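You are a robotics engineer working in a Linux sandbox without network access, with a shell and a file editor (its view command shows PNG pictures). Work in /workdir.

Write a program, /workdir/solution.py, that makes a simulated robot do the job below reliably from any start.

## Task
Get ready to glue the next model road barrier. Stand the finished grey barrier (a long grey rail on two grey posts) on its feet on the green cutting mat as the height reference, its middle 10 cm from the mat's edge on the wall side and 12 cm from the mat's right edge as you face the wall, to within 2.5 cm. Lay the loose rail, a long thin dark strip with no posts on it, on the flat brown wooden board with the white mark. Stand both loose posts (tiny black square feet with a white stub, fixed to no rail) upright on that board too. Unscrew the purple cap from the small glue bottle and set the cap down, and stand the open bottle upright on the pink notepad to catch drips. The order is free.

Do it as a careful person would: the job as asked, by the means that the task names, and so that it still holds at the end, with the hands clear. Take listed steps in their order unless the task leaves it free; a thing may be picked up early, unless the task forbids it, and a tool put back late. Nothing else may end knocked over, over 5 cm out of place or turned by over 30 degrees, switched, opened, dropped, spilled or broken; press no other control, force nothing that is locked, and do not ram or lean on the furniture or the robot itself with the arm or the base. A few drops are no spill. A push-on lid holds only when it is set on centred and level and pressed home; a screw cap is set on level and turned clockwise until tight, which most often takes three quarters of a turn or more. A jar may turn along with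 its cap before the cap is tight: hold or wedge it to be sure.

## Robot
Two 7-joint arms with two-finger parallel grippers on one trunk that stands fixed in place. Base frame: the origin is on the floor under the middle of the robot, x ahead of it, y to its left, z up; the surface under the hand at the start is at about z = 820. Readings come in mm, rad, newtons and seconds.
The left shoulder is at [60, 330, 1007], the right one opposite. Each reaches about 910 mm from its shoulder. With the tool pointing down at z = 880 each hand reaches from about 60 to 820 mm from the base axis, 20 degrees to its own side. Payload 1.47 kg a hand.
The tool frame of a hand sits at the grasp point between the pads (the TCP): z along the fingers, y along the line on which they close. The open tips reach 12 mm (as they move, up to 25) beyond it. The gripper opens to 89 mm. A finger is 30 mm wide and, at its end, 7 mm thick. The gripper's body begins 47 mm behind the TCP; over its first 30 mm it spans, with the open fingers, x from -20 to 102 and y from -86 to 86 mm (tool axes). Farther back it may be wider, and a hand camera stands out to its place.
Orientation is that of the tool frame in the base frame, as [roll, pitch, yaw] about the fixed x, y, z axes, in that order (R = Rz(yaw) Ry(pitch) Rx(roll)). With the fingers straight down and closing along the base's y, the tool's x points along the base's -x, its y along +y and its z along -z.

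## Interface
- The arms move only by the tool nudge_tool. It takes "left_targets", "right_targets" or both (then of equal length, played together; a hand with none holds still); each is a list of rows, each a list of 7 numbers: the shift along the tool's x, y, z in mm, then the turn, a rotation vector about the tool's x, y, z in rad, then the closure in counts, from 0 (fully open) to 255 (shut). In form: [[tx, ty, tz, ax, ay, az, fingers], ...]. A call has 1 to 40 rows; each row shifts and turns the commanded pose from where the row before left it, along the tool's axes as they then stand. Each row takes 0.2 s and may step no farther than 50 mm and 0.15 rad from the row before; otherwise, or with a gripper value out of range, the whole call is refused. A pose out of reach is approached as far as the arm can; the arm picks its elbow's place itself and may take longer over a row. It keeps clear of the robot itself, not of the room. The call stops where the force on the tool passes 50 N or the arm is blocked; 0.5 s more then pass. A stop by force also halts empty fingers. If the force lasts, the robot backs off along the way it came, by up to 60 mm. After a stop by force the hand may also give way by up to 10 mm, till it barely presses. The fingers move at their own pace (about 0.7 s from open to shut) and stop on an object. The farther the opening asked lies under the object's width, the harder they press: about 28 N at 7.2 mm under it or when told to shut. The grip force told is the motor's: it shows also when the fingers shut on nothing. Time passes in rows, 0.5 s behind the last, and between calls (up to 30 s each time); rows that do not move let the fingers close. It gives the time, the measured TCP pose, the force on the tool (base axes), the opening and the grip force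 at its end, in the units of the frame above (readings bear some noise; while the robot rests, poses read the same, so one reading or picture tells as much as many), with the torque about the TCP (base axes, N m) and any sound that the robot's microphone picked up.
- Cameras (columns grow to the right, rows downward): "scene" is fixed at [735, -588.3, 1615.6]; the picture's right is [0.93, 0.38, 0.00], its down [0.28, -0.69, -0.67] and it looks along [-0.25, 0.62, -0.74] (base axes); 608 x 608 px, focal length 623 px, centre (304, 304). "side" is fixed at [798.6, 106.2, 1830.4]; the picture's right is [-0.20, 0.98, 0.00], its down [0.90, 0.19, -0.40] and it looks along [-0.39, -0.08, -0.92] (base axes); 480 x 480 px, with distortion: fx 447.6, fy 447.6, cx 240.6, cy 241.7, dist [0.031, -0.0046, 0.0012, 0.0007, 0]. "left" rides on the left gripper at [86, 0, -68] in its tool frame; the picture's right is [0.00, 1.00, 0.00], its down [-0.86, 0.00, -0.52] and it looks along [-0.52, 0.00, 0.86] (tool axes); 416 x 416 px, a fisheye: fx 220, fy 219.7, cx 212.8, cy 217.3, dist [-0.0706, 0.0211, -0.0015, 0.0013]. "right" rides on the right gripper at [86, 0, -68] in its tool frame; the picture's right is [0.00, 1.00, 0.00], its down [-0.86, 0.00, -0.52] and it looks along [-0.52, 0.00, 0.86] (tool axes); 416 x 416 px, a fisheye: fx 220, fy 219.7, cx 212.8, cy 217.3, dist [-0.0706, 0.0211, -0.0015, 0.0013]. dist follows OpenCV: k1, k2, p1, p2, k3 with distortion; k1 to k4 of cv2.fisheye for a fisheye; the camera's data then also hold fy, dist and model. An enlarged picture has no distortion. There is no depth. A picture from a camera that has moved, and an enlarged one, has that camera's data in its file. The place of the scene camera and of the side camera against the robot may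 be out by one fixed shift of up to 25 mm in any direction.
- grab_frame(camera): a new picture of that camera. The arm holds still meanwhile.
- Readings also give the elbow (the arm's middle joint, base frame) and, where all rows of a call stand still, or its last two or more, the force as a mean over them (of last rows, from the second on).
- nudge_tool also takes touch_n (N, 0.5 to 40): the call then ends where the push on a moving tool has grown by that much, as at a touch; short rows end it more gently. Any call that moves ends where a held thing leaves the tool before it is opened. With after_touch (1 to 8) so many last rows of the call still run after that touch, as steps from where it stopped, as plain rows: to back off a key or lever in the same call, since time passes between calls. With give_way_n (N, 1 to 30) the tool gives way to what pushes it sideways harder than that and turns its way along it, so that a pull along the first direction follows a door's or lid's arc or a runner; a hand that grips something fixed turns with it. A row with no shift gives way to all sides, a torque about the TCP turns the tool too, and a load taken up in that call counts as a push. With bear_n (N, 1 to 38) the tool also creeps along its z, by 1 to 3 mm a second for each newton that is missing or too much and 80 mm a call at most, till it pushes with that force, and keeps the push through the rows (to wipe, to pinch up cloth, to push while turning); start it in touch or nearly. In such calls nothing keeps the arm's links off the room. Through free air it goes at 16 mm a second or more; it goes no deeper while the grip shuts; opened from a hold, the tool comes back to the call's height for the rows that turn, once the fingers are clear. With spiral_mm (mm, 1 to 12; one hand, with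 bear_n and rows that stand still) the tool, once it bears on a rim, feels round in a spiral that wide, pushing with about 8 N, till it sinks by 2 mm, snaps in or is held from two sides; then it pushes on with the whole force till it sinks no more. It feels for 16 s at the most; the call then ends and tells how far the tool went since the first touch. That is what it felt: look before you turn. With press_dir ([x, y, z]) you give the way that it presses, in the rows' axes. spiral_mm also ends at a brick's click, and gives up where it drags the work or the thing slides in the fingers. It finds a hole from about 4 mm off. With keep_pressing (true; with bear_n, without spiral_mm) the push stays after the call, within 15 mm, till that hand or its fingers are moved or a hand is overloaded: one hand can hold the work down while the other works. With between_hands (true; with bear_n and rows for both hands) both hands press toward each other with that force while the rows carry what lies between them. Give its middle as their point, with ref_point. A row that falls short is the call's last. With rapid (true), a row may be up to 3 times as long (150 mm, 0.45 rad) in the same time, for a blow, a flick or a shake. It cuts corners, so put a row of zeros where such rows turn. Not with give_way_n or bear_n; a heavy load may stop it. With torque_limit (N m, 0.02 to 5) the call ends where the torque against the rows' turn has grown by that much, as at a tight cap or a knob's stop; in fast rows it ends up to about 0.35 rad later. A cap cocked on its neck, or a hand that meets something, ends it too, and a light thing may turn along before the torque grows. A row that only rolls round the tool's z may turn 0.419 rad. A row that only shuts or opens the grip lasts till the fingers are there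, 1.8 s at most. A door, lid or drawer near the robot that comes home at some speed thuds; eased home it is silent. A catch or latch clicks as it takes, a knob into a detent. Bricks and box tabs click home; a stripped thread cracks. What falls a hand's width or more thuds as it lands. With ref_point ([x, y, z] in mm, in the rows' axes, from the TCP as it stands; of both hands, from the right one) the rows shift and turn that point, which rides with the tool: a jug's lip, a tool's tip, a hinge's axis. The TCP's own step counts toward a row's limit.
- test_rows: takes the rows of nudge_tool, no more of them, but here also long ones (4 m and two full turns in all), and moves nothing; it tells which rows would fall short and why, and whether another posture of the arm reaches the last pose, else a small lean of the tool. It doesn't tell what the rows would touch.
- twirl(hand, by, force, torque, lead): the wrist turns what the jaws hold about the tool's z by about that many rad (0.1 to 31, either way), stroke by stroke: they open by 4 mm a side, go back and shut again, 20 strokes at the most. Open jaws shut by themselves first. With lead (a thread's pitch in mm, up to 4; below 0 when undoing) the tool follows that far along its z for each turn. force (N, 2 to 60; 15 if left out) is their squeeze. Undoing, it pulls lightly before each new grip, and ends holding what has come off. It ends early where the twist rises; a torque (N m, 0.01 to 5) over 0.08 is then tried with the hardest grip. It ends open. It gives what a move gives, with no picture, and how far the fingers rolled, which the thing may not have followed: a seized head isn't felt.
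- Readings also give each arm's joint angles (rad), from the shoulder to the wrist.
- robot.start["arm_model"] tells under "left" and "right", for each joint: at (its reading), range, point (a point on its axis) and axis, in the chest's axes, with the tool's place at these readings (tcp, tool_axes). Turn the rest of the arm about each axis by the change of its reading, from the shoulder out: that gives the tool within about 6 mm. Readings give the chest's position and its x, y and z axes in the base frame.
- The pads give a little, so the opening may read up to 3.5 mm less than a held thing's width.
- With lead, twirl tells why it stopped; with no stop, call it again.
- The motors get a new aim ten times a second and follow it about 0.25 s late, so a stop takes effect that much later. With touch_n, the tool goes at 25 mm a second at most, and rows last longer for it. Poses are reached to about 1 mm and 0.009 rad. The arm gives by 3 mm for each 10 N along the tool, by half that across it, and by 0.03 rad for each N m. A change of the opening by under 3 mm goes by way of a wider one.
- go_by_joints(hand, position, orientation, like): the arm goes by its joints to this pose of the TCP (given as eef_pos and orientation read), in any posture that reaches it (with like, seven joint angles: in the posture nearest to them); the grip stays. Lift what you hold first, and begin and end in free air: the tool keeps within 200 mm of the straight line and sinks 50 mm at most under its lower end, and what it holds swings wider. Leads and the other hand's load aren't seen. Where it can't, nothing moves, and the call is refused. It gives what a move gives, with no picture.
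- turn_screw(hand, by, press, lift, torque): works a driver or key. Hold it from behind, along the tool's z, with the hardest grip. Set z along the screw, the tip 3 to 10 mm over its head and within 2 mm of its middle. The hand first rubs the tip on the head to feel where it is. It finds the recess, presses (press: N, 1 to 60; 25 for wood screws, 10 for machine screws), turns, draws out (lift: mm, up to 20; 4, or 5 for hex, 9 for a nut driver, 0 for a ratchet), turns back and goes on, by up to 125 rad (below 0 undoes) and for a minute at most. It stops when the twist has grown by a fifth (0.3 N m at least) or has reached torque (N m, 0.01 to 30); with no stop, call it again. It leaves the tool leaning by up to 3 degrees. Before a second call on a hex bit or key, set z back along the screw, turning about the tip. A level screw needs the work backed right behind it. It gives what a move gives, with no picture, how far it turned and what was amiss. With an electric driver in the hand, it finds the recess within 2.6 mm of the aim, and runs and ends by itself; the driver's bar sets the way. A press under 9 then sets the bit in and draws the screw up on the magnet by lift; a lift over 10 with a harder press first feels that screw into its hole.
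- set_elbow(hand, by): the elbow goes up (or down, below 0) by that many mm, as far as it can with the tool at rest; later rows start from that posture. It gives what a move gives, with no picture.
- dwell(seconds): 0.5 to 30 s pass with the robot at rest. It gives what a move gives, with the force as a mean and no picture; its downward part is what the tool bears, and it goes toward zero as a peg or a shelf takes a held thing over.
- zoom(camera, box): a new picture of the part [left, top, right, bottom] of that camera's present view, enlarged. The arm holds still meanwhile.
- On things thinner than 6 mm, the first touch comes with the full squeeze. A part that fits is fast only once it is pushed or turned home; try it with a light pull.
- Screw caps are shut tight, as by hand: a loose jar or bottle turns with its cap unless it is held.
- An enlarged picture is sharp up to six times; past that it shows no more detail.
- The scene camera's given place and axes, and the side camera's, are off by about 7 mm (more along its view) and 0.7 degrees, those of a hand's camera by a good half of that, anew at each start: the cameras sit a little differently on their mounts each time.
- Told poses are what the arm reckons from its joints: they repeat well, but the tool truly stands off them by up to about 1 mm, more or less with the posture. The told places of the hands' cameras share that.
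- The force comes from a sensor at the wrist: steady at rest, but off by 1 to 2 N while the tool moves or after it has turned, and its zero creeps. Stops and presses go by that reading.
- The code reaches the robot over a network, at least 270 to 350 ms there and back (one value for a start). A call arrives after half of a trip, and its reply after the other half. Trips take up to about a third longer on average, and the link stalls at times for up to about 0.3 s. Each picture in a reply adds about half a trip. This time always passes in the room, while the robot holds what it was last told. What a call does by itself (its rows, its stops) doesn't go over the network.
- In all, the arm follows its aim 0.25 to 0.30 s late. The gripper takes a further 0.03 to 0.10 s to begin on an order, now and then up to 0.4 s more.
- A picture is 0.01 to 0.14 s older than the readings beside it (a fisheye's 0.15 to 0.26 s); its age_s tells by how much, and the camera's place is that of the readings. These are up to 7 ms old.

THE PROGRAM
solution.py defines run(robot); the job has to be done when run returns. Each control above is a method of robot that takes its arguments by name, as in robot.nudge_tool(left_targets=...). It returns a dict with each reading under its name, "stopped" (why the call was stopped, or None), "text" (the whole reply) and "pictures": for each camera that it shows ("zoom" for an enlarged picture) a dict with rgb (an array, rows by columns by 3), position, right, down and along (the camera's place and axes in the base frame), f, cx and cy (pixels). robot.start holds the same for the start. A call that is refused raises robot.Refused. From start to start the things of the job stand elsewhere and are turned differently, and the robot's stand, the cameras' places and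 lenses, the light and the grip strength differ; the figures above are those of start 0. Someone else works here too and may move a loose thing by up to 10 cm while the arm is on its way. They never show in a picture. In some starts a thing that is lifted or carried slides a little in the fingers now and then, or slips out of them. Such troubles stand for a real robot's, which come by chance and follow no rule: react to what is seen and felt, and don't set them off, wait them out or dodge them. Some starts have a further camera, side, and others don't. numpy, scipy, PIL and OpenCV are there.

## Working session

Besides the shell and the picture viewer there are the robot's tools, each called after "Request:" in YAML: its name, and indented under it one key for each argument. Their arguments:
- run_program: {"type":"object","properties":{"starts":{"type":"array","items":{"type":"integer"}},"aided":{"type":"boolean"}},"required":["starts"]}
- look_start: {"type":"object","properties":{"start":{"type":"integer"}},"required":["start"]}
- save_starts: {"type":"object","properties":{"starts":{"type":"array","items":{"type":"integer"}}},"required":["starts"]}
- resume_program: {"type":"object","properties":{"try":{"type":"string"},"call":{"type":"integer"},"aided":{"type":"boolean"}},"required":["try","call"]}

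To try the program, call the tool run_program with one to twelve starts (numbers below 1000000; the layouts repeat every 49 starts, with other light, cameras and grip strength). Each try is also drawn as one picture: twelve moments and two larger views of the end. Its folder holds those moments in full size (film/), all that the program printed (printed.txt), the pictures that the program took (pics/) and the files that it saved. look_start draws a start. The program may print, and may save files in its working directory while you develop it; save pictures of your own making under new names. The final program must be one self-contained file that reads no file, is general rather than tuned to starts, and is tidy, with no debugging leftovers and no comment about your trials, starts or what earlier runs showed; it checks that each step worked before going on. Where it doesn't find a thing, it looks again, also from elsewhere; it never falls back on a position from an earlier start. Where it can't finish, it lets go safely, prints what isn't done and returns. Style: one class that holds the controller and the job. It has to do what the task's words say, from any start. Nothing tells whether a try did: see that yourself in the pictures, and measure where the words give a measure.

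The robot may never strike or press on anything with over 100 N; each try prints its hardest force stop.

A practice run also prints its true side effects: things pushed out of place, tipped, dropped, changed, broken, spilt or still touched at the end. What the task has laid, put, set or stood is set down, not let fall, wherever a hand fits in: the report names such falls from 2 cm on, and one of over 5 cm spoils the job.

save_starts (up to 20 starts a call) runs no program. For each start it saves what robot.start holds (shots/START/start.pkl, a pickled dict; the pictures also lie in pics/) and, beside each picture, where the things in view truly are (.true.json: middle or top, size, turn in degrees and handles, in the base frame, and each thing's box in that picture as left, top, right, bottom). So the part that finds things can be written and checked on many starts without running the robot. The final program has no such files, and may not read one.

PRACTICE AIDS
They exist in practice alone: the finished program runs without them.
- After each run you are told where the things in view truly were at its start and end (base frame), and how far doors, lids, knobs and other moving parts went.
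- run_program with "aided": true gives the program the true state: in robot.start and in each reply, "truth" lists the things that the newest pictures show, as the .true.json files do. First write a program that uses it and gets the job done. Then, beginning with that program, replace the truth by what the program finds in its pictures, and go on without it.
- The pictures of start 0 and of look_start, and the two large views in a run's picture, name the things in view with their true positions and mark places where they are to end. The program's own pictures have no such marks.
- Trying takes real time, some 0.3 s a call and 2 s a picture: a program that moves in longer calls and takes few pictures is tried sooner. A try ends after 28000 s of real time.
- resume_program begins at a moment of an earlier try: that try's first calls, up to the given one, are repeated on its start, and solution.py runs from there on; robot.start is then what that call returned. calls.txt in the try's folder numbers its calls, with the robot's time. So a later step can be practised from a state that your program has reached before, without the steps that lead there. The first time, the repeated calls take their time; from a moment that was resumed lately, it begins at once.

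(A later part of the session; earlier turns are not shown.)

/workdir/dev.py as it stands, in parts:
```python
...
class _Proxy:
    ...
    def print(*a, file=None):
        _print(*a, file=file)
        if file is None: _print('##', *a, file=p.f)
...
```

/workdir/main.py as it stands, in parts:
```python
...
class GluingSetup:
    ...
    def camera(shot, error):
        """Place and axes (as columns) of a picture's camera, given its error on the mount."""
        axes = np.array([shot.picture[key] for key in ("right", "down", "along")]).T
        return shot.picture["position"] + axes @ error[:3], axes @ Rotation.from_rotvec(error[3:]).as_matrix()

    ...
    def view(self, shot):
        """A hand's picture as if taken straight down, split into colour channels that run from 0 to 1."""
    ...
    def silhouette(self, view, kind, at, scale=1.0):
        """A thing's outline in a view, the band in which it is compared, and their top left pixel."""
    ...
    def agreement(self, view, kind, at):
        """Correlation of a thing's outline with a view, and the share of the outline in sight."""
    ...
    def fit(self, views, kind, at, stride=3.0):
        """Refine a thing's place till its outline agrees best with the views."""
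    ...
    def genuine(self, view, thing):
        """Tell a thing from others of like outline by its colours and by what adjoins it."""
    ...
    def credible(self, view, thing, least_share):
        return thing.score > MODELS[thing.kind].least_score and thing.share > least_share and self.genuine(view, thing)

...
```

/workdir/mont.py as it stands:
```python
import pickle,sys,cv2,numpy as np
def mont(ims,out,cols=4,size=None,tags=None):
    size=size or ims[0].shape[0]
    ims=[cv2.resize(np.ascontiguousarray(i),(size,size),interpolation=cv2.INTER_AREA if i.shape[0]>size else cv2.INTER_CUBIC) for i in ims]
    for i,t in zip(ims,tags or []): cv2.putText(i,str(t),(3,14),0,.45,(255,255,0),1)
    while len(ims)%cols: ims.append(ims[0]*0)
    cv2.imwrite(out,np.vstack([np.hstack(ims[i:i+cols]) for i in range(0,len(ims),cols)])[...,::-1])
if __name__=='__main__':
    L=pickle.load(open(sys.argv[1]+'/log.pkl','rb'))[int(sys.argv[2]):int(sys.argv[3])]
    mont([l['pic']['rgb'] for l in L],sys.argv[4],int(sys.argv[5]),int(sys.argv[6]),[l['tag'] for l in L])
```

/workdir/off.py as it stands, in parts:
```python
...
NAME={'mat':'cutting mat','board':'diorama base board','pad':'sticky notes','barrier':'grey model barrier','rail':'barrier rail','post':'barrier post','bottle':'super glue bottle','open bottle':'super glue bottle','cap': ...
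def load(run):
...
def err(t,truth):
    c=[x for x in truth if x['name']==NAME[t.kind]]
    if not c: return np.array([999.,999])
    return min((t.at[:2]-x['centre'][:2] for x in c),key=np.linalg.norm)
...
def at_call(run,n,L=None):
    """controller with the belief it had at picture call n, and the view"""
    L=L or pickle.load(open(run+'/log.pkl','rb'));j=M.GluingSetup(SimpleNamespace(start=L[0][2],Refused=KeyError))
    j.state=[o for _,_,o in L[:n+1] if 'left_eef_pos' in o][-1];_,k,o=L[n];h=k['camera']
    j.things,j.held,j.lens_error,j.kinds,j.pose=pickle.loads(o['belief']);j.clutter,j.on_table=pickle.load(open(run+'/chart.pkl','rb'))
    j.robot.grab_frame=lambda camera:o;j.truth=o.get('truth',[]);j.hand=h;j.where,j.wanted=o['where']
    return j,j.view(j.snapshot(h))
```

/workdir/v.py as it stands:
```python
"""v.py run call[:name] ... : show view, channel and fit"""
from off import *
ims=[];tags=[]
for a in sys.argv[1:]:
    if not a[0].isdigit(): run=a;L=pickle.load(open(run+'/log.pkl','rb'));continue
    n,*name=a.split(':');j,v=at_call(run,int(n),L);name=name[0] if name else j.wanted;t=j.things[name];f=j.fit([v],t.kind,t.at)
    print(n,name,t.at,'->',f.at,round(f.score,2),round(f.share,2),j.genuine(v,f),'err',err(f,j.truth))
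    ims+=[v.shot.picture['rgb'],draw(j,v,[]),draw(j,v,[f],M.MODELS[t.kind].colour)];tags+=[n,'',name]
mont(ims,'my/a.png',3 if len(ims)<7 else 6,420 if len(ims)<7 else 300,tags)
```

Request:
run_program:
  starts: [0,1,9]
  aided: true

```text
start 0: the program ran to its end; ended at 772 s after 353 calls; force stops 0; side effects: none; picture: runs/011_start0/film.png
truly, at the start (base frame, mm): grey model barrier middle [323.0, -227.0, 829.0], turned -90.0 degrees; cutting mat middle [715.0, 0.0, 821.0], turned -90.0 degrees; barrier rail middle [380.0, 280.0, 852.0], turned -90.0 degrees; diorama base board middle [490.0, 50.0, 824.0], turned -90.0 degrees; super glue bottle middle [480.0, -160.0, 862.0], turned -90.0 degrees; sticky notes middle [460.0, -316.0, 825.0], turned -84.0 degrees; barrier post middle [386.0, 95.0, 829.0], turned 98.0 degrees; barrier post middle [391.0, -20.0, 829.0], turned 118.0 degrees; super glue cap middle [480.0, -160.0, 892.0], turned -90.0 degrees; pigment dish middle [600.0, -290.0, 826.0], turned -90.0 degrees; sanding block middle [380.0, 280.0, 835.0], turned 0.0 degrees; primer spray button middle [630.0, -585.0, 972.0], slid to -0.0 (shut 0.0, open 3.0); scouring sponge middle [630.0, -480.0, 836.0]; brown paint dish middle [690.0, -290.0, 826.0], turned -90.0 degrees; red paint brush middle [680.0, -360.0, 825.0], turned 0.0 degrees; black pigment brush middle [680.0, -395.0, 825.0], turned 0.0 degrees
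truly, at the end (base frame, mm): grey model barrier middle [765.0, -102.0, 832.0], turned -30.0 degrees; cutting mat middle [715.0, 0.0, 821.0], turned -90.0 degrees; barrier rail middle [460.0, 50.0, 831.0], turned -90.0 degrees; diorama base board middle [490.0, 50.0, 824.0], turned -90.0 degrees; super glue bottle middle [463.0, -315.0, 872.0], turned -83.0 degrees; sticky notes middle [460.0, -316.0, 825.0], turned -84.0 degrees; barrier post middle [512.0, 115.0, 838.0], turned 91.0 degrees; barrier post middle [511.0, -15.0, 838.0], turned 120.0 degrees; sanding block middle [380.0, 280.0, 835.0], turned 0.0 degrees; rusty model barrier middle [600.0, 460.0, 829.0], turned -90.0 degrees; pigment dish middle [600.0, -290.0, 826.0], turned -90.0 degrees; scouring sponge middle [630.0, -480.0, 836.0]; primer can middle [630.0, -585.0, 891.0], turned -90.0 degrees; super glue cap middle [386.0, -110.0, 836.0], turned -169.0 degrees; black pigment brush middle [680.0, -395.0, 825.0], turned 0.0 degrees; red paint brush middle [680.0, -360.0, 825.0], turned 0.0 degrees
truly, parts that move: primer spray button slides from 0 (shut) to 3 (open) mm: -0 at the start, -0 to -0 on the way, -0 at the end; height gauge head slides from 0 (shut) to 95 (open) mm: 60 at the start, 60 to 60 on the way, 60 at the end
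Trouble: the rail is not where it was
Trouble: the rail is no longer under the hand
Trouble: the rail is no longer under the hand
Trouble: the rail is no longer under the hand
Trouble: no hand can take the rail to its place
Trouble: no hand can take the rail to its place
Not seen in its place: rail

start 1: the program ran to its end; ended at 732 s after 342 calls; force stops 0; side effects: none; picture: runs/011_start1/film.png
truly, at the start (base frame, mm): grey model barrier middle [431.0, -81.0, 829.0], turned -90.0 degrees; cutting mat middle [815.0, 0.0, 821.0], turned -90.0 degrees; barrier rail middle [480.0, 280.0, 852.0], turned -90.0 degrees; diorama base board middle [570.0, 59.0, 824.0], turned 78.0 degrees; super glue bottle middle [580.0, -160.0, 862.0], turned -90.0 degrees; sticky notes middle [596.0, -437.0, 825.0], turned -94.0 degrees; barrier post middle [426.0, 56.0, 829.0], turned -65.0 degrees; barrier post middle [470.0, 0.0, 829.0], turned -90.0 degrees; super glue cap middle [580.0, -160.0, 892.0], turned -90.0 degrees; sanding block middle [480.0, 280.0, 835.0], turned 0.0 degrees; pigment dish middle [700.0, -290.0, 826.0], turned -90.0 degrees
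truly, at the end (base frame, mm): grey model barrier middle [866.0, -106.0, 832.0], turned -150.0 degrees; cutting mat middle [815.0, 0.0, 821.0], turned -90.0 degrees; barrier rail middle [545.0, 67.0, 831.0], turned -103.0 degrees; diorama base board middle [570.0, 59.0, 824.0], turned 78.0 degrees; super glue bottle middle [597.0, -438.0, 872.0], turned -93.0 degrees; sticky notes middle [596.0, -437.0, 825.0], turned -94.0 degrees; barrier post middle [580.0, -7.0, 838.0], turned -73.0 degrees; barrier post middle [603.0, 117.0, 838.0], turned -103.0 degrees; sanding block middle [480.0, 280.0, 835.0], turned 0.0 degrees; super glue cap middle [495.0, -127.0, 836.0], turned -110.0 degrees; rusty model barrier middle [703.0, 461.0, 829.0], turned -82.0 degrees; primer spray button middle [730.0, -585.0, 972.0], slid to -0.0 (shut 0.0, open 3.0); pigment dish middle [700.0, -290.0, 826.0], turned -90.0 degrees; scouring sponge middle [730.0, -480.0, 836.0]; primer can middle [730.0, -585.0, 891.0], turned -90.0 degrees
truly, parts that move: primer spray button slides from 0 (shut) to 3 (open) mm: -0 at the start, -0 to -0 on the way, -0 at the end; height gauge head slides from 0 (shut) to 95 (open) mm: 60 at the start, 60 to 60 on the way, 60 at the end
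Trouble: the fingers missed the post
Trouble: the second post did not end in its place
Trouble: the fingers missed the post
Trouble: the fingers missed the post
Trouble: the fingers missed the post
Trouble: the fingers missed the post
Trouble: the fingers missed the post
Trouble: no hand can take the second post to its place
Trouble: no hand can take the second post to its place
Not seen in its place: second post

start 9: the program ran to its end; ended at 522 s after 242 calls; force stops 0; side effects: none; picture: runs/011_start9/film.png
truly, at the start (base frame, mm): grey model barrier middle [640.0, -243.0, 829.0], turned -90.0 degrees; cutting mat middle [815.0, 0.0, 821.0], turned -90.0 degrees; barrier rail middle [480.0, 280.0, 852.0], turned -90.0 degrees; diorama base board middle [590.0, 50.0, 824.0], turned -90.0 degrees; super glue bottle middle [580.0, -160.0, 862.0], turned -90.0 degrees; sticky notes middle [469.0, -377.0, 825.0], turned -62.0 degrees; barrier post middle [450.0, 105.0, 829.0], turned -38.0 degrees; barrier post middle [480.0, -59.0, 829.0], turned 19.0 degrees; super glue cap middle [580.0, -160.0, 892.0], turned -90.0 degrees; sanding block middle [480.0, 280.0, 835.0], turned 0.0 degrees
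truly, at the end (base frame, mm): grey model barrier middle [866.0, -106.0, 832.0], turned 40.0 degrees; cutting mat middle [815.0, 0.0, 821.0], turned -90.0 degrees; barrier rail middle [560.0, 48.0, 831.0], turned -90.0 degrees; diorama base board middle [590.0, 50.0, 824.0], turned -90.0 degrees; super glue bottle middle [470.0, -378.0, 872.0], turned -97.0 degrees; sticky notes middle [469.0, -377.0, 825.0], turned -62.0 degrees; barrier post middle [578.0, 115.0, 838.0], turned -13.0 degrees; barrier post middle [610.0, -18.0, 838.0], turned 30.0 degrees; sanding block middle [480.0, 280.0, 835.0], turned 0.0 degrees; super glue cap middle [497.0, -126.0, 836.0], turned -108.0 degrees; rusty model barrier middle [700.0, 460.0, 829.0], turned -90.0 degrees; pigment dish middle [700.0, -290.0, 826.0], turned -90.0 degrees; scouring sponge middle [730.0, -480.0, 836.0]; primer can middle [730.0, -585.0, 891.0], turned -90.0 degrees
truly, parts that move: primer spray button slides from 0 (shut) to 3 (open) mm: -0 at the start, -0 to -0 on the way, -0 at the end; height gauge head slides from 0 (shut) to 95 (open) mm: 60 at the start, 60 to 60 on the way, 60 at the end
Trouble: the barrier is no longer under the hand
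Trouble: the barrier is no longer under the hand
Trouble: stopped in row 8 (left hand): the held thing left the tool; the commanded pose is now the measured one
Trouble: the first post slipped out of the fingers
Everything is in its place.
```

```bash
cd /workdir; cat > g.py <<'E'
"""list every glance: wanted thing, belief error, fit"""
from off import *
for run in sorted(sum((glob.glob(a) for a in sys.argv[1:]),[])):
    L=pickle.load(open(run+'/log.pkl','rb'));out=[]
    for n,(f,k,o) in enumerate(L):
        if f=='grab_frame' and o['where'][1]:
            j,v=at_call(run,n,L);t=j.things[j.wanted];g=j.fit([v],t.kind,t.at)
            ok=j.credible(v,g,0);e=np.linalg.norm(err(g,j.truth))
            out.append(f"{n}{j.where[2][0]}:{j.wanted[:4]} {g.score:.2f}/{g.share:.1f}{'' if j.genuine(v,g) else '!'}{'' if ok else ' NO'}{f' e{e:.0f}' if e>2.5 else ''}")
    print(run,' | '.join(out))
E
python g.py 'runs/011*'; grep -B7 -A6 "##.*\(slipped\|left the\)" runs/011_start9/trace.txt | cut -c1-200
```

```text
runs/011_start0 16f:mat 0.96/0.8 | 19f:barr 0.89/1.0 | 21t:barr 0.88/0.9 | 28p:mat 0.98/0.3 | 34f:barr 0.82/1.0 | 36f:bott 0.98/1.0 | 38t:bott 0.73/1.0 | 72f:cap 0.98/1.0 | 74f:pad 0.96/1.0 | 76f:bott 0.98/1.0 | 78t:bott 0.70/1.0 e3 | 85p:pad 0.96/0.6 | 91f:bott 0.98/1.0 | 96f:boar 0.74/1.0 | 99f:rail 0.89/1.0 | 102t:rail 0.88/1.0 e4 | 110p:boar 0.73/0.6 e3 | 116f:rail 0.79/1.0 e3 | 118f:boar 0.76/1.0 | 120f:firs 0.89/1.0 e3 | 124t:firs 0.88/1.0 | 131p:boar 0.54/0.7 e3 | 137f:firs 0.91/1.0 | 139f:boar 0.78/1.0 | 143f:seco 0.89/1.0 | 145t:seco 0.87/1.0 | 152p:boar 0.86/0.6 e5 | 158f:seco 0.89/1.0 | 160f:mat 0.59/0.8 NO e6 | 162f:mat 0.62/0.9 NO e4 | 187f:barr 0.82/1.0 | 189f:cap 0.98/1.0 | 191f:pad 0.96/1.0 | 193f:bott 0.98/1.0 | 197f:boar 0.74/1.0 | 201f:rail 0.69/1.0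 NO e495 | 203t:rail 0.70/0.9 e488 | 207f:boar 0.74/1.0 e3 | 211f:rail 0.71/1.0 e490 | 213t:rail 0.67/1.0 NO e493 | 217f:boar 0.75/1.0 | 219f:firs 0.89/1.0 | 221f:boar 0.74/1.0 | 223f:seco 0.88/1.0 | 225f:mat 0.60/0.8 NO e7 | 227f:mat 0.62/0.9 NO e3 | 252f:barr 0.83/1.0 | 254f:cap 0.98/1.0 | 256f:pad 0.96/1.0 | 258f:bott 0.98/1.0 | 262f:boar 0.75/1.0 | 266f:rail 0.69/1.0 NO e495 | 268t:rail 0.68/1.0 NO e493 | 272f:boar 0.74/1.0 | 276f:rail 0.71/1.0 e494 | 278t:rail 0.66/1.0 NO e494 | 282f:boar 0.75/1.0 | 284f:firs 0.89/1.0 | 286f:boar 0.75/1.0 | 288f:seco 0.88/1.0 | 290f:mat 0.63/0.8 NO e6 | 292f:mat 0.63/0.9 NO e3 | 317f:barr 0.83/1.0! NO | 319f:barr 0.83/1.0 | 321f:cap 0.99/1.0 | 323f:pad 0.97/1.0 | 325f:bott 0.98/1.0 | 329f:boar 0.75/1.0 | 331f:rail 0.00/1.0 NO e480 | 333f:rail 0.74/1.0 e469 | 337f:boar 0.75/1.0 | 339f:rail 0.61/1.0 NO e463 | 341f:rail 0.75/1.0 e470 | 345f:boar 0.74/1.0 | 347f:firs 0.89/1.0 | 349f:boar 0.74/1.0 | 351f:seco 0.88/1.0
runs/011_start1 16f:mat 0.96/0.9 | 19f:barr 0.90/1.0 | 22t:barr 0.89/0.7 | 29p:mat 0.97/0.3 | 35f:barr 0.79/1.0 | 38f:bott 0.98/1.0 | 40t:bott 0.72/1.0 | 78f:cap 0.99/1.0 | 80f:pad 0.96/1.0 | 82f:bott 0.98/1.0 | 84t:bott 0.65/1.0 e3 | 91p:pad 0.97/0.6 | 97f:bott 0.96/1.0 | 101f:boar 0.76/1.0 e4 | 104f:rail 0.91/1.0 | 106t:rail 0.88/1.0 | 114p:boar 0.69/0.6 e4 | 120f:rail 0.93/1.0 | 122f:boar 0.74/1.0 e4 | 125f:firs 0.90/1.0 | 127t:firs 0.87/1.0 | 136f:boar 0.74/1.0 e4 | 139f:firs 0.89/1.0 | 144t:firs 0.87/1.0 | 151p:boar 0.63/0.6 e4 | 157f:firs 0.91/1.0 | 159f:boar 0.76/1.0 | 161f:seco 0.90/1.0 | 166t:seco 0.87/1.0 e3 | 173p:boar 0.77/0.8 e8 | 179f:seco 0.55/1.0 NO | 181f:seco 0.54/1.0 NO e3 | 207f:boar 0.74/1.0 e4 | 209f:seco 0.79/1.0 e291 | 211t:seco 0.79/1.0 e288 | 220f:mat 0.95/0.9 | 222f:barr 0.79/1.0 | 224f:cap 0.98/1.0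 | 226f:pad 0.96/1.0 | 228f:bott 0.96/1.0 | 232f:boar 0.73/1.0 e4 | 234f:rail 0.94/1.0 | 236f:boar 0.73/1.0 e4 | 238f:firs 0.90/1.0 | 240f:boar 0.72/1.0 e4 | 242f:seco 0.78/1.0 e292 | 244t:seco 0.77/1.0 e290 | 253f:boar 0.73/1.0 e4 | 255f:seco 0.77/1.0 e292 | 257t:seco 0.81/1.0 e291 | 266f:mat 0.95/0.9 | 268f:barr 0.79/1.0 | 270f:cap 0.99/1.0 | 272f:pad 0.96/1.0 | 274f:bott 0.97/1.0 | 278f:boar 0.73/1.0 e4 | 280f:rail 0.94/1.0 | 282f:boar 0.73/1.0 e4 | 284f:firs 0.90/1.0 | 286f:boar 0.73/1.0 e4 | 288f:seco 0.78/1.0 e294 | 290t:seco 0.78/1.0 e293 | 299f:boar 0.73/1.0 e4 | 301f:seco 0.77/1.0 e295 | 303t:seco 0.78/1.0 e293 | 312f:mat 0.95/0.9 | 314f:barr 0.79/1.0 | 316f:cap 0.99/1.0 | 318f:pad 0.96/1.0 | 320f:bott 0.97/1.0 | 324f:boar 0.73/1.0 e4 | 326f:rail 0.94/1.0 | 328f:boar 0.73/1.0 e3 | 330f:firs 0.90/1.0 | 332f:boar 0.73/1.0 e4 | 334f:seco 0.78/1.0 e296 | 338f:boar 0.73/1.0 e4 | 340f:seco 0.78/1.0 e296
runs/011_start9 16f:mat 0.91/0.8 | 18f:barr 0.89/1.0 | 20t:barr 0.90/1.0! NO | 24f:mat 0.72/0.8 | 28f:barr 0.90/1.0! NO | 30t:barr 0.89/1.0! NO | 34f:bott 0.98/1.0 | 36t:bott 0.77/1.0 | 74f:cap 0.98/1.0 | 76f:pad 0.96/1.0 | 78f:bott 0.97/1.0 | 80t:bott 0.69/1.0 | 87p:pad 0.94/0.6 | 93f:bott 0.94/1.0 | 97f:boar 0.76/1.0 | 100f:rail 0.90/1.0 | 102t:rail 0.89/1.0 | 110p:boar 0.75/0.6 e4 | 116f:rail 0.77/1.0 | 118f:boar 0.75/1.0 | 121f:firs 0.90/1.0 | 123t:firs 0.87/1.0 | 134f:boar 0.77/1.0 | 137f:firs 0.90/1.0 | 139t:firs 0.87/1.0 | 150f:boar 0.76/1.0 | 154f:seco 0.91/1.0 | 156t:seco 0.89/1.0 | 163p:boar 0.67/0.7 e4 | 169f:seco 0.91/1.0 | 171f:mat 0.94/0.8 | 173f:barr 0.89/1.0 | 175t:barr 0.88/0.6 | 182p:mat 0.96/0.3 | 189f:barr 0.82/1.0 | 192f:cap 0.98/1.0 | 195f:pad 0.95/1.0 | 197f:bott 0.95/1.0 | 201f:boar 0.77/1.0 | 203f:rail 0.76/1.0 | 205f:boar 0.77/1.0 | 207f:firs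 0.75/1.0 | 209f:boar 0.75/1.0 | 211f:seco 0.90/1.0 | 213f:mat 0.69/0.8 NO | 215f:mat 0.77/0.9 | 217f:barr 0.86/1.0 | 221f:cap 0.98/1.0 | 224f:pad 0.95/1.0 | 226f:bott 0.96/1.0 | 230f:boar 0.76/1.0 | 232f:rail 0.75/1.0 | 234f:boar 0.76/1.0 | 236f:firs 0.75/1.0 | 238f:boar 0.76/1.0 | 240f:seco 0.89/1.0
123 first post grab_frame left glance<take_hold
124 304 first post close_on<take_hold l 1  [448.7, 105.2, 880.7, -40.4, 0.0] F [-0.4, 0.1, 0.0] w 88.7 0.1  
125 305 first post grip<close_on l 2  [448.7, 104.9, 880.8, -40.4, 0.0] F [-0.3, 0.0, -0.1] w 25.6 0.0  
126 308 first post close_on<take_hold l 9 T [448.6, 104.9, 836.6, -40.4, 0.0] F [0.1, 0.2, 0.1] w 25.6 0.1  
127 310 first post grip<close_on l 2  [448.6, 104.9, 837.1, -40.4, 0.0] F [0.1, -0.1, 1.1] w 12.7 26.9  
128 311 first post carry<deliver l 2  [448.5, 104.1, 847.8, -40.4, 0.0] F [-0.1, -0.1, 0.0] w 12.7 27.2  
129 314 first post carry<deliver l 13  [512.7, 108.8, 859.5, -37.7, -0.1] F [0.3, 0.2, -0.1] w 0.0 22.1 stopped in row 8 (left hand): the held thing left the tool; the commanded pose is now the measur
## Trouble: stopped in row 8 (left hand): the held thing left the tool; the commanded pose is now the measured one
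130 315  set_down<let_go l 4  [511.4, 108.1, 896.2, -37.7, -0.1] F [0.3, 0.4, 0.4] w 0.0 21.5  
131 317  rise<park l 4  [511.9, 109.2, 1000.0, -37.7, 0.0] F [0.2, 0.2, -0.2] w 0.0 22.1  
132 320  park<let_go l 8  [401.3, 400.6, 1029.7, -0.2, 10.1] F [0.0, -0.1, 0.0] w 0.0 22.2  
133 325 first post fly<find l 11  [535.6, 77.5, 959.6, -28.2, 15.2] F [0.2, 0.1, -0.2] w 88.7 0.0  
134 first post grab_frame left glance<find
135 328 first post fly<find l 6  [420.8, 132.1, 960.2, -29.1, 15.1] F [0.1, -0.4, -0.1] w 88.7 0.0  
--
139 first post grab_frame left glance<take_hold
140 334 first post close_on<take_hold l 1  [473.8, 103.8, 881.4, -40.0, 0.1] F [0.0, 0.1, -0.1] w 88.7 0.0  
141 337 first post grip<close_on l 2  [473.7, 103.8, 881.3, -39.9, 0.1] F [0.2, 0.0, 0.0] w 26.4 0.0  
142 339 first post close_on<take_hold l 9 T [474.2, 103.9, 836.2, -39.9, 0.1] F [-0.1, -0.1, -0.1] w 26.4 0.0  
143 341 first post grip<close_on l 2  [474.2, 103.7, 836.5, -39.9, 0.1] F [0.0, 0.1, 0.5] w 11.2 27.3  
144 342 first post carry<deliver l 2  [473.9, 103.4, 848.0, -39.9, 0.1] F [-0.4, 0.3, 0.0] w 11.2 27.0  
145 345 first post carry<deliver l 10  [609.5, 114.0, 859.9, -29.6, 0.1] F [0.1, -0.3, 0.1] w 0.0 19.7  
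## Trouble: the first post slipped out of the fingers
146 346  set_down<let_go l 4  [609.0, 115.8, 858.4, -29.4, 0.0] F [-0.2, 0.3, -0.4] w 0.0 19.8 stopped in row 1 (left hand): the held thing left the tool; the commanded pose is now the measured one 
147 348  rise<park l 5  [609.0, 114.6, 999.8, -29.5, 0.2] F [0.0, 0.1, 0.0] w 0.0 19.1  
148 351  park<let_go l 9  [400.2, 399.5, 1029.9, 0.2, 10.4] F [0.1, -0.2, -0.1] w 0.0 18.9  
149 355 second post fly<find l 11  [536.8, 75.7, 960.6, -28.0, 15.2] F [-0.2, -0.2, -0.3] w 88.7 0.0  
150 second post grab_frame left glance<find
151 357 second post rise<park l 2  [536.9, 76.2, 1000.2, -27.8, 15.3] F [0.5, -0.2, -0.1] w 88.7 0.1  
```

```bash
cd /workdir && sed -i 's/^    ims+=\[v.shot.*/    u,w=j.pixels(v,f.at[:3]).astype(int);R=int(min(370,M.MODELS[t.kind].radius*260\/(v.eye[2]-830)+35));u,w=np.clip([u,w],R,740-R);c=np.s_[w-R:w+R,u-R:u+R]\n    ims+=[draw(j,v,[])[c],draw(j,v,[f],M.MODELS[t.kind].colour)[c]];tags+=[n,name]/; s/^mont.*/mont(ims,"my\/a.png",4 if len(ims)<9 else 6,380 if len(ims)<9 else 290,tags)/' v.py && python v.py runs/011_start0 116 160 317 runs/011_start1 179 209 runs/011_start9 20 28 207 203; sed -n '128,134p' runs/011_start1/trace.txt | cut -c1-150
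```

```text
116 rail [ 461.    51.6  829.  -269.6] -> [ 457.6   51.9  829.  -270. ] 0.79 1.0 True err [-2.4  1.9]
160 mat [715.5  -0.2 820.   90. ] -> [712.4   5.2 820.   90.6] 0.59 0.82 True err [-2.6  5.2]
317 barrier [ 765.  -101.   823.   329.9] -> [ 765.  -102.4  823.   329.9] 0.83 1.0 False err [ 0.  -0.4]
179 second post [ 604.7  117.9  829.  -282.5] -> [ 604.6  115.7  829.  -283.8] 0.55 1.0 True err [ 1.6 -1.3]
209 second post [698.7 387.4 820.   98.8] -> [702.9 389.9 820.   95.8] 0.79 1.0 True err [ 99.9 272.9]
20 barrier [ 640.4 -241.8  820.   270.4] -> [ 639.5 -242.1  820.   270.3] 0.9 1.0 False err [-0.5  0.9]
28 barrier [ 640.4 -241.8  820.   270.4] -> [ 640.7 -241.8  820.   270.4] 0.9 1.0 False err [0.7 1.2]
207 first post [577.7 114.1 829.   72. ] -> [577.9 115.4 829.   71.6] 0.75 1.0 True err [-0.1  0.4]
203 rail [ 559.    49.3  829.  -269.7] -> [ 558.7   48.5  829.  -269.6] 0.76 1.0 True err [-1.3  0.5]
128 293 first post close_on<take_hold l 1  [427.1, 55.3, 881.5, -61.8, 0.2] F [0.1, 0.3, 0.4] w 88.8 0.1  
129 294 first post grip<close_on l 2  [427.0, 55.1, 881.5, -61.9, 0.2] F [0.2, 0.1, 0.5] w 26.4 0.1  
130 297 first post close_on<take_hold l 10 T [426.8, 54.5, 836.3, -61.9, 0.2] F [0.1, 0.2, -0.2] w 26.4 0.1  
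131 299 first post grip<close_on l 2  [426.8, 54.7, 836.4, -61.9, 0.2] F [-0.2, 0.7, -0.7] w 0.0 20.5  
132 301 first post grip<close_on l 2  [426.8, 54.7, 836.4, -61.9, 0.2] F [-0.2, 0.6, -0.5] w 25.9 0.0  
## Trouble: the fingers missed the post
133 303  rise<park l 5  [427.0, 54.0, 999.1, -61.8, 0.0] F [0.4, 0.3, -0.9] w 25.9 0.1  
```

View /workdir/my/a.png

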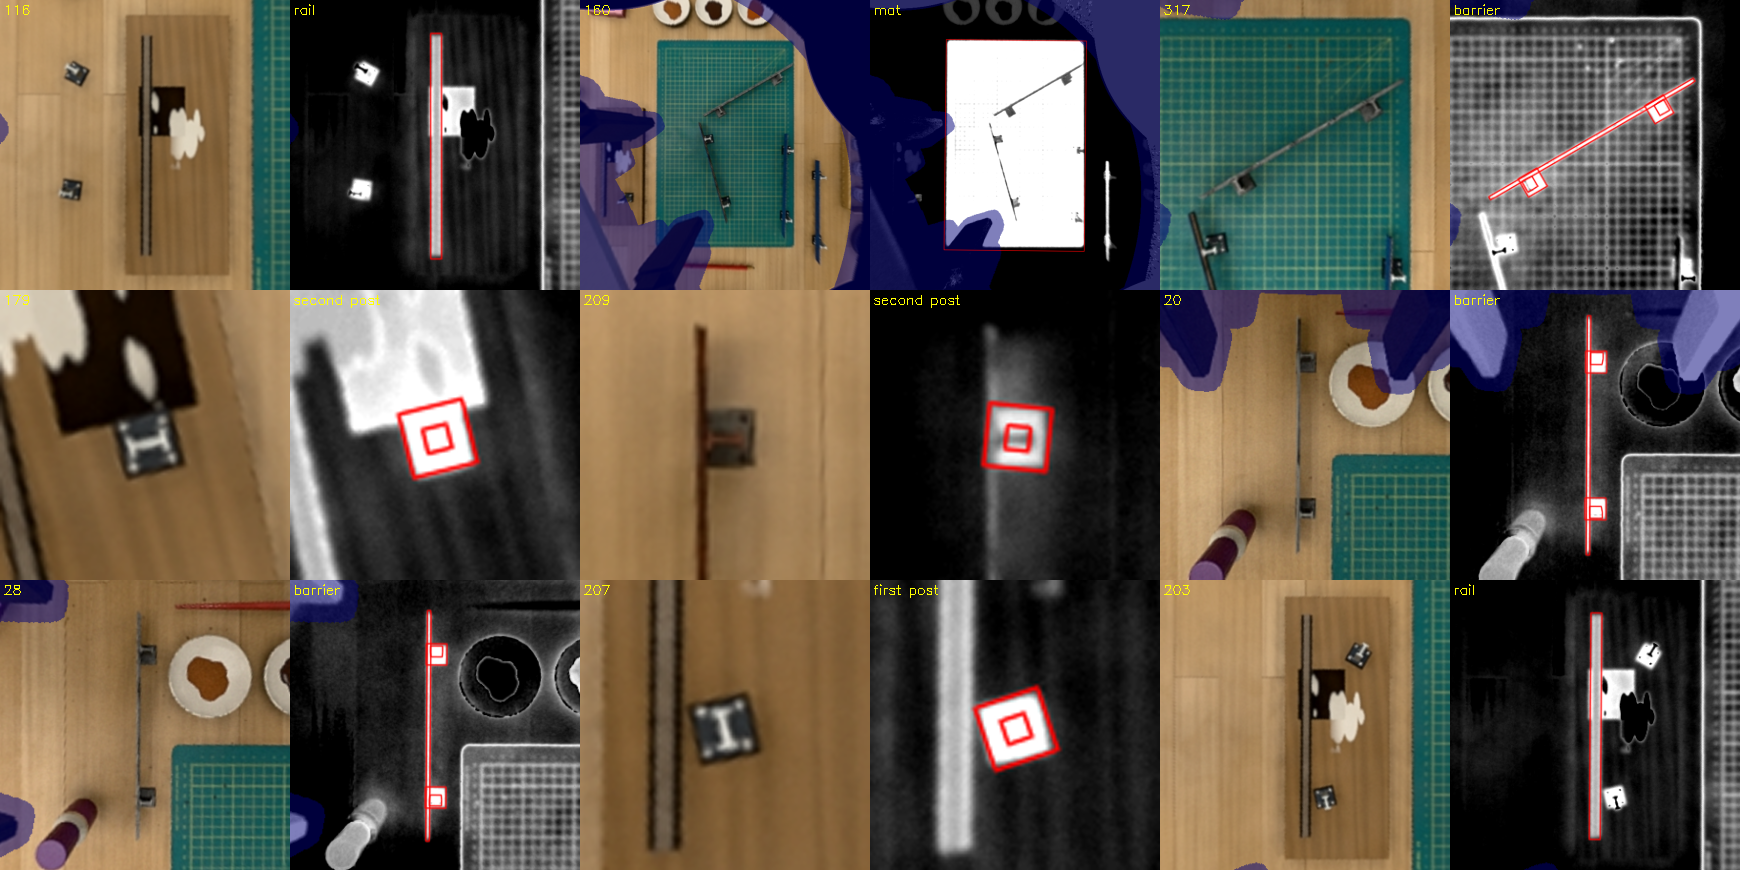

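```bash
cd /workdir && grep -h "post \(grip<close_on\|carry\)" runs/01[01]*/trace.txt | grep -v "w 2[56]" | cut -c1-150; python - <<'E'
from off import *
j,v=at_call('runs/011_start0',160);t=j.things['mat']
for d in ([0,0,0,0],[0,0,0,.1],[0,0,0,.5],[1,0,0,0],[-3,5,0,.6]):
    im,b,c=j.silhouette(v,'mat',t.at+d);print(im.mean(),b.sum(),j.agreement(v,'mat',t.at+d))
im,b,c=j.silhouette(v,'mat',t.at);cv2.imwrite('my/a.png',im)
E
```

```text
151 346 first post grip<close_on r 2  [392.4, -20.5, 836.1, 29.2, 0.4] F [0.3, 0.1, 0.3] w 6.1 27.4  ['stops so far: 1, the hardest at 50 N']
152 348 first post carry<deliver r 3  [392.3, -20.6, 857.4, 29.2, 0.5] F [-0.1, 0.0, -0.1] w 6.1 15.2  ['stops so far: 1, the hardest at 50 N']
153 351 first post carry<deliver r 9  [512.2, -12.8, 859.5, 30.7, 0.2] F [-0.1, -0.3, 0.1] w 6.1 27.4  ['stops so far: 1, the hardest at 50 N']
179 394 second post grip<close_on l 2  [390.8, 14.4, 836.1, -73.1, 0.2] F [0.1, -0.2, 0.5] w 11.6 27.6  ['stops so far: 1, the hardest at 50 N']
180 396 second post carry<deliver l 3  [390.5, 14.0, 856.4, -73.1, 0.2] F [0.1, -0.1, 0.2] w 11.6 28.5  ['stops so far: 1, the hardest at 50 N']
181 399 second post carry<deliver l 11  [509.9, 117.3, 859.3, -59.6, -0.0] F [0.0, -0.2, 0.0] w 11.6 28.2  ['stops so far: 1, the hardest at 50 N']
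128 293 first post grip<close_on r 2  [391.3, -22.3, 837.2, 28.5, -0.1] F [0.2, 0.1, 0.7] w 5.5 27.2  
129 295 first post carry<deliver r 3  [391.0, -22.0, 856.7, 28.4, -0.1] F [0.0, 0.1, 0.1] w 5.5 26.9  
130 298 first post carry<deliver r 9  [510.0, -15.7, 859.7, 30.1, 0.2] F [0.0, -0.1, 0.2] w 5.5 27.2  
149 332 second post grip<close_on l 2  [385.3, 94.6, 836.1, 14.4, -0.1] F [0.3, 0.0, 0.1] w 6.1 27.1  
150 333 second post carry<deliver l 3  [384.9, 94.6, 856.6, 14.4, -0.1] F [0.3, 0.1, -0.1] w 6.1 27.1  
151 336 second post carry<deliver l 9  [510.7, 115.3, 859.2, 0.4, -0.1] F [0.2, 0.2, 0.1] w 6.1 27.3  
131 299 first post grip<close_on l 2  [426.8, 54.7, 836.4, -61.9, 0.2] F [-0.2, 0.7, -0.7] w 0.0 20.5  
148 331 first post grip<close_on r 2  [428.7, -16.3, 836.2, 22.6, 0.0] F [0.0, -0.5, 0.1] w 6.1 24.3  
149 333 first post carry<deliver r 2  [428.5, -16.5, 846.4, 22.6, 0.0] F [-0.2, -0.1, 0.1] w 6.1 24.9  
150 336 first post carry<deliver r 14  [579.7, -7.4, 858.6, 17.4, 0.1] F [-0.1, -0.1, 0.1] w 6.1 24.6  
170 372 second post grip<close_on l 2  [473.0, 1.0, 839.8, -5.3, 15.0] F [0.0, 0.0, 0.5] w 6.1 24.5  
171 374 second post carry<deliver l 3  [472.7, 1.3, 859.6, -5.3, 15.0] F [-0.1, 0.3, 0.5] w 6.1 24.3  
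172 377 second post carry<deliver l 13  [604.9, 117.0, 862.1, -12.4, 14.9] F [0.1, 0.0, 0.1] w 6.1 23.7  
215 483 second post grip<close_on l 2  [700.9, 388.1, 835.8, -88.0, -0.1] F [-0.3, -0.2, 0.2] w 14.7 24.8  
248 545 second post grip<close_on l 2  [703.5, 388.5, 836.8, -86.7, -0.2] F [-0.5, 0.3, 0.1] w 14.7 25.1  
261 576 second post grip<close_on l 2  [706.3, 387.8, 840.9, -84.1, 15.3] F [-0.2, -0.3, 0.2] w 14.7 24.7  
294 638 second post grip<close_on l 2  [708.8, 390.5, 835.7, -83.8, -0.1] F [-0.1, -0.3, 0.0] w 14.4 25.2  
307 670 second post grip<close_on l 2  [710.6, 389.7, 838.4, -82.0, 15.0] F [0.1, 0.0, 0.3] w 14.7 24.9  
127 310 first post grip<close_on l 2  [448.6, 104.9, 837.1, -40.4, 0.0] F [0.1, -0.1, 1.1] w 12.7 26.9  
128 311 first post carry<deliver l 2  [448.5, 104.1, 847.8, -40.4, 0.0] F [-0.1, -0.1, 0.0] w 12.7 27.2  
129 314 first post carry<deliver l 13  [512.7, 108.8, 859.5, -37.7, -0.1] F [0.3, 0.2, -0.1] w 0.0 22.1 stopped in row 8 (left hand): the held thing l
143 341 first post grip<close_on l 2  [474.2, 103.7, 836.5, -39.9, 0.1] F [0.0, 0.1, 0.5] w 11.2 27.3  
144 342 first post carry<deliver l 2  [473.9, 103.4, 848.0, -39.9, 0.1] F [-0.4, 0.3, 0.0] w 11.2 27.0  
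145 345 first post carry<deliver l 10  [609.5, 114.0, 859.9, -29.6, 0.1] F [0.1, -0.3, 0.1] w 0.0 19.7  
160 375 second post grip<close_on r 2  [480.6, -58.6, 837.1, 20.2, -0.1] F [0.0, 0.0, 0.4] w 11.2 26.7  
161 376 second post carry<deliver r 2  [480.0, -58.5, 851.2, 20.2, -0.1] F [0.4, -0.1, -0.3] w 11.2 26.7  
162 379 second post carry<deliver r 10  [610.2, -17.2, 860.3, 30.5, 0.2] F [0.4, 0.2, -0.1] w 11.2 26.5  
236.47469896130158 19680 (np.float64(0.47854906450874357), np.float64(0.8170731707317073))
235.97569492225128 19728 (np.float64(0.4864676801632863), np.float64(0.8169099756690997))
232.35586455298872 19843 (np.float64(0.49578724040527244), np.float64(0.8171647432343899))
237.1625854181311 19680 (np.float64(0.4391921059744027), np.float64(0.8169715447154472))
231.901031102096 19895 (np.float64(0.5887371368712491), np.float64(0.8187484292535813))
```

```bash
cd /workdir && cat > c1.py <<'E'
from off import *
from scipy import optimize
for run in sorted(glob.glob(sys.argv[1])):
    j,shots,L=load(run);E=pickle.loads([o for f,k,o in L if f=='grab_frame'][-1]['belief'])[2]
    for h in ('left','right'):
        j.lens_error=E;S=[]
        for s in [s for s in shots if s.hand==h][:22]:
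            v=j.view(s)
            for kind in('post','pad','cap'):
                for x in s.truth:
                    if x['name']==NAME[kind] and x['foot_top_z'][0]<830:
                        at=np.array([*x['centre'][:2],x['foot_top_z'][0],x['yaw']]);t=j.fit([v],kind,at)
                        if t.score>.8 and t.share>.99:
                            z=[0,0,5 if kind!='cap' else 16];S.append((s,(t.at[:3]+z-v.eye)@j.camera(s,E[h])[1],at[:3]+z))
        def res(e,f=0):
            out=[]
            for s,r,P in S:
                r=r/np.linalg.norm(r);a=np.arccos(r[2])*(1+f);r=np.r_[r[:2]/np.hypot(*r[:2])*np.sin(a),np.cos(a)]
                eye,A=j.camera(s,e);r=A@r;out+=list((r*(P-eye)[2]/r[2]-(P-eye))[:2])
            return np.array(out)
        k=np.array([1,1,1,1e3,1e3,1e3]);a=optimize.least_squares(lambda x:res(x/k),np.zeros(6));b=optimize.least_squares(lambda x:res(x[:6]/k,x[6]/1e3),np.zeros(7))
        print(run,h,len(S),'mine',E[h]*k,res(E[h]).std().round(2),'best',a.x,a.fun.std().round(2),'with f',b.x,b.fun.std().round(2))
E
python c1.py 'runs/011*'
```

```text
runs/011_start0 left 36 mine [  6.8  -0.   -1.2  -3.2 -10.8  -0.7] 2.25 best [ 3.6 -0.9 -5.2 -4.5 -2.3  1.6] 1.07 with f [ 3.6 -0.9 -4.6 -4.3 -2.2  1.6  1.6] 1.06
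runs/011_start0 right 33 mine [-0.2  1.  -1.3  6.  -5.1 -5.4] 1.14 best [-0.6  0.6  0.7  5.3 -5.4 -3.9] 0.5 with f [-0.6  0.6  1.3  5.2 -5.4 -3.9  1.5] 0.49
runs/011_start1 left 36 mine [ 3.7 -0.3  3.   0.2 -2.7 10.8] 1.39 best [ 5.3  3.1  0.6  6.4 -7.5  6.9] 0.77 with f [ 5.1  3.3  0.   7.1 -7.   7.  -2.1] 0.77
runs/011_start1 right 32 mine [-2.1  1.6 -1.   3.3 -8.7 -1.9] 0.75 best [ -1.5   1.3   0.2   3.6 -11.3  -2.7] 0.38 with f [ -1.5   1.3   0.7   3.6 -11.3  -2.7   1.4] 0.38
runs/011_start9 left 32 mine [-3.5  0.7  0.8 -8.3 -7.5 -5.8] 0.87 best [-4.7  0.9 -0.6 -6.5 -5.2 -4.9] 0.58 with f [-4.6  0.9 -1.5 -6.5 -5.8 -5.  -2.4] 0.57
runs/011_start9 right 26 mine [-0.7  7.1 -9.9 -3.1 -1.  -3.7] 0.88 best [ 0.4  9.5 -9.9  2.5 -4.2  0.4] 0.54 with f [ 0.2  9.1 -6.8  1.8 -3.5  0.   7.8] 0.48
```

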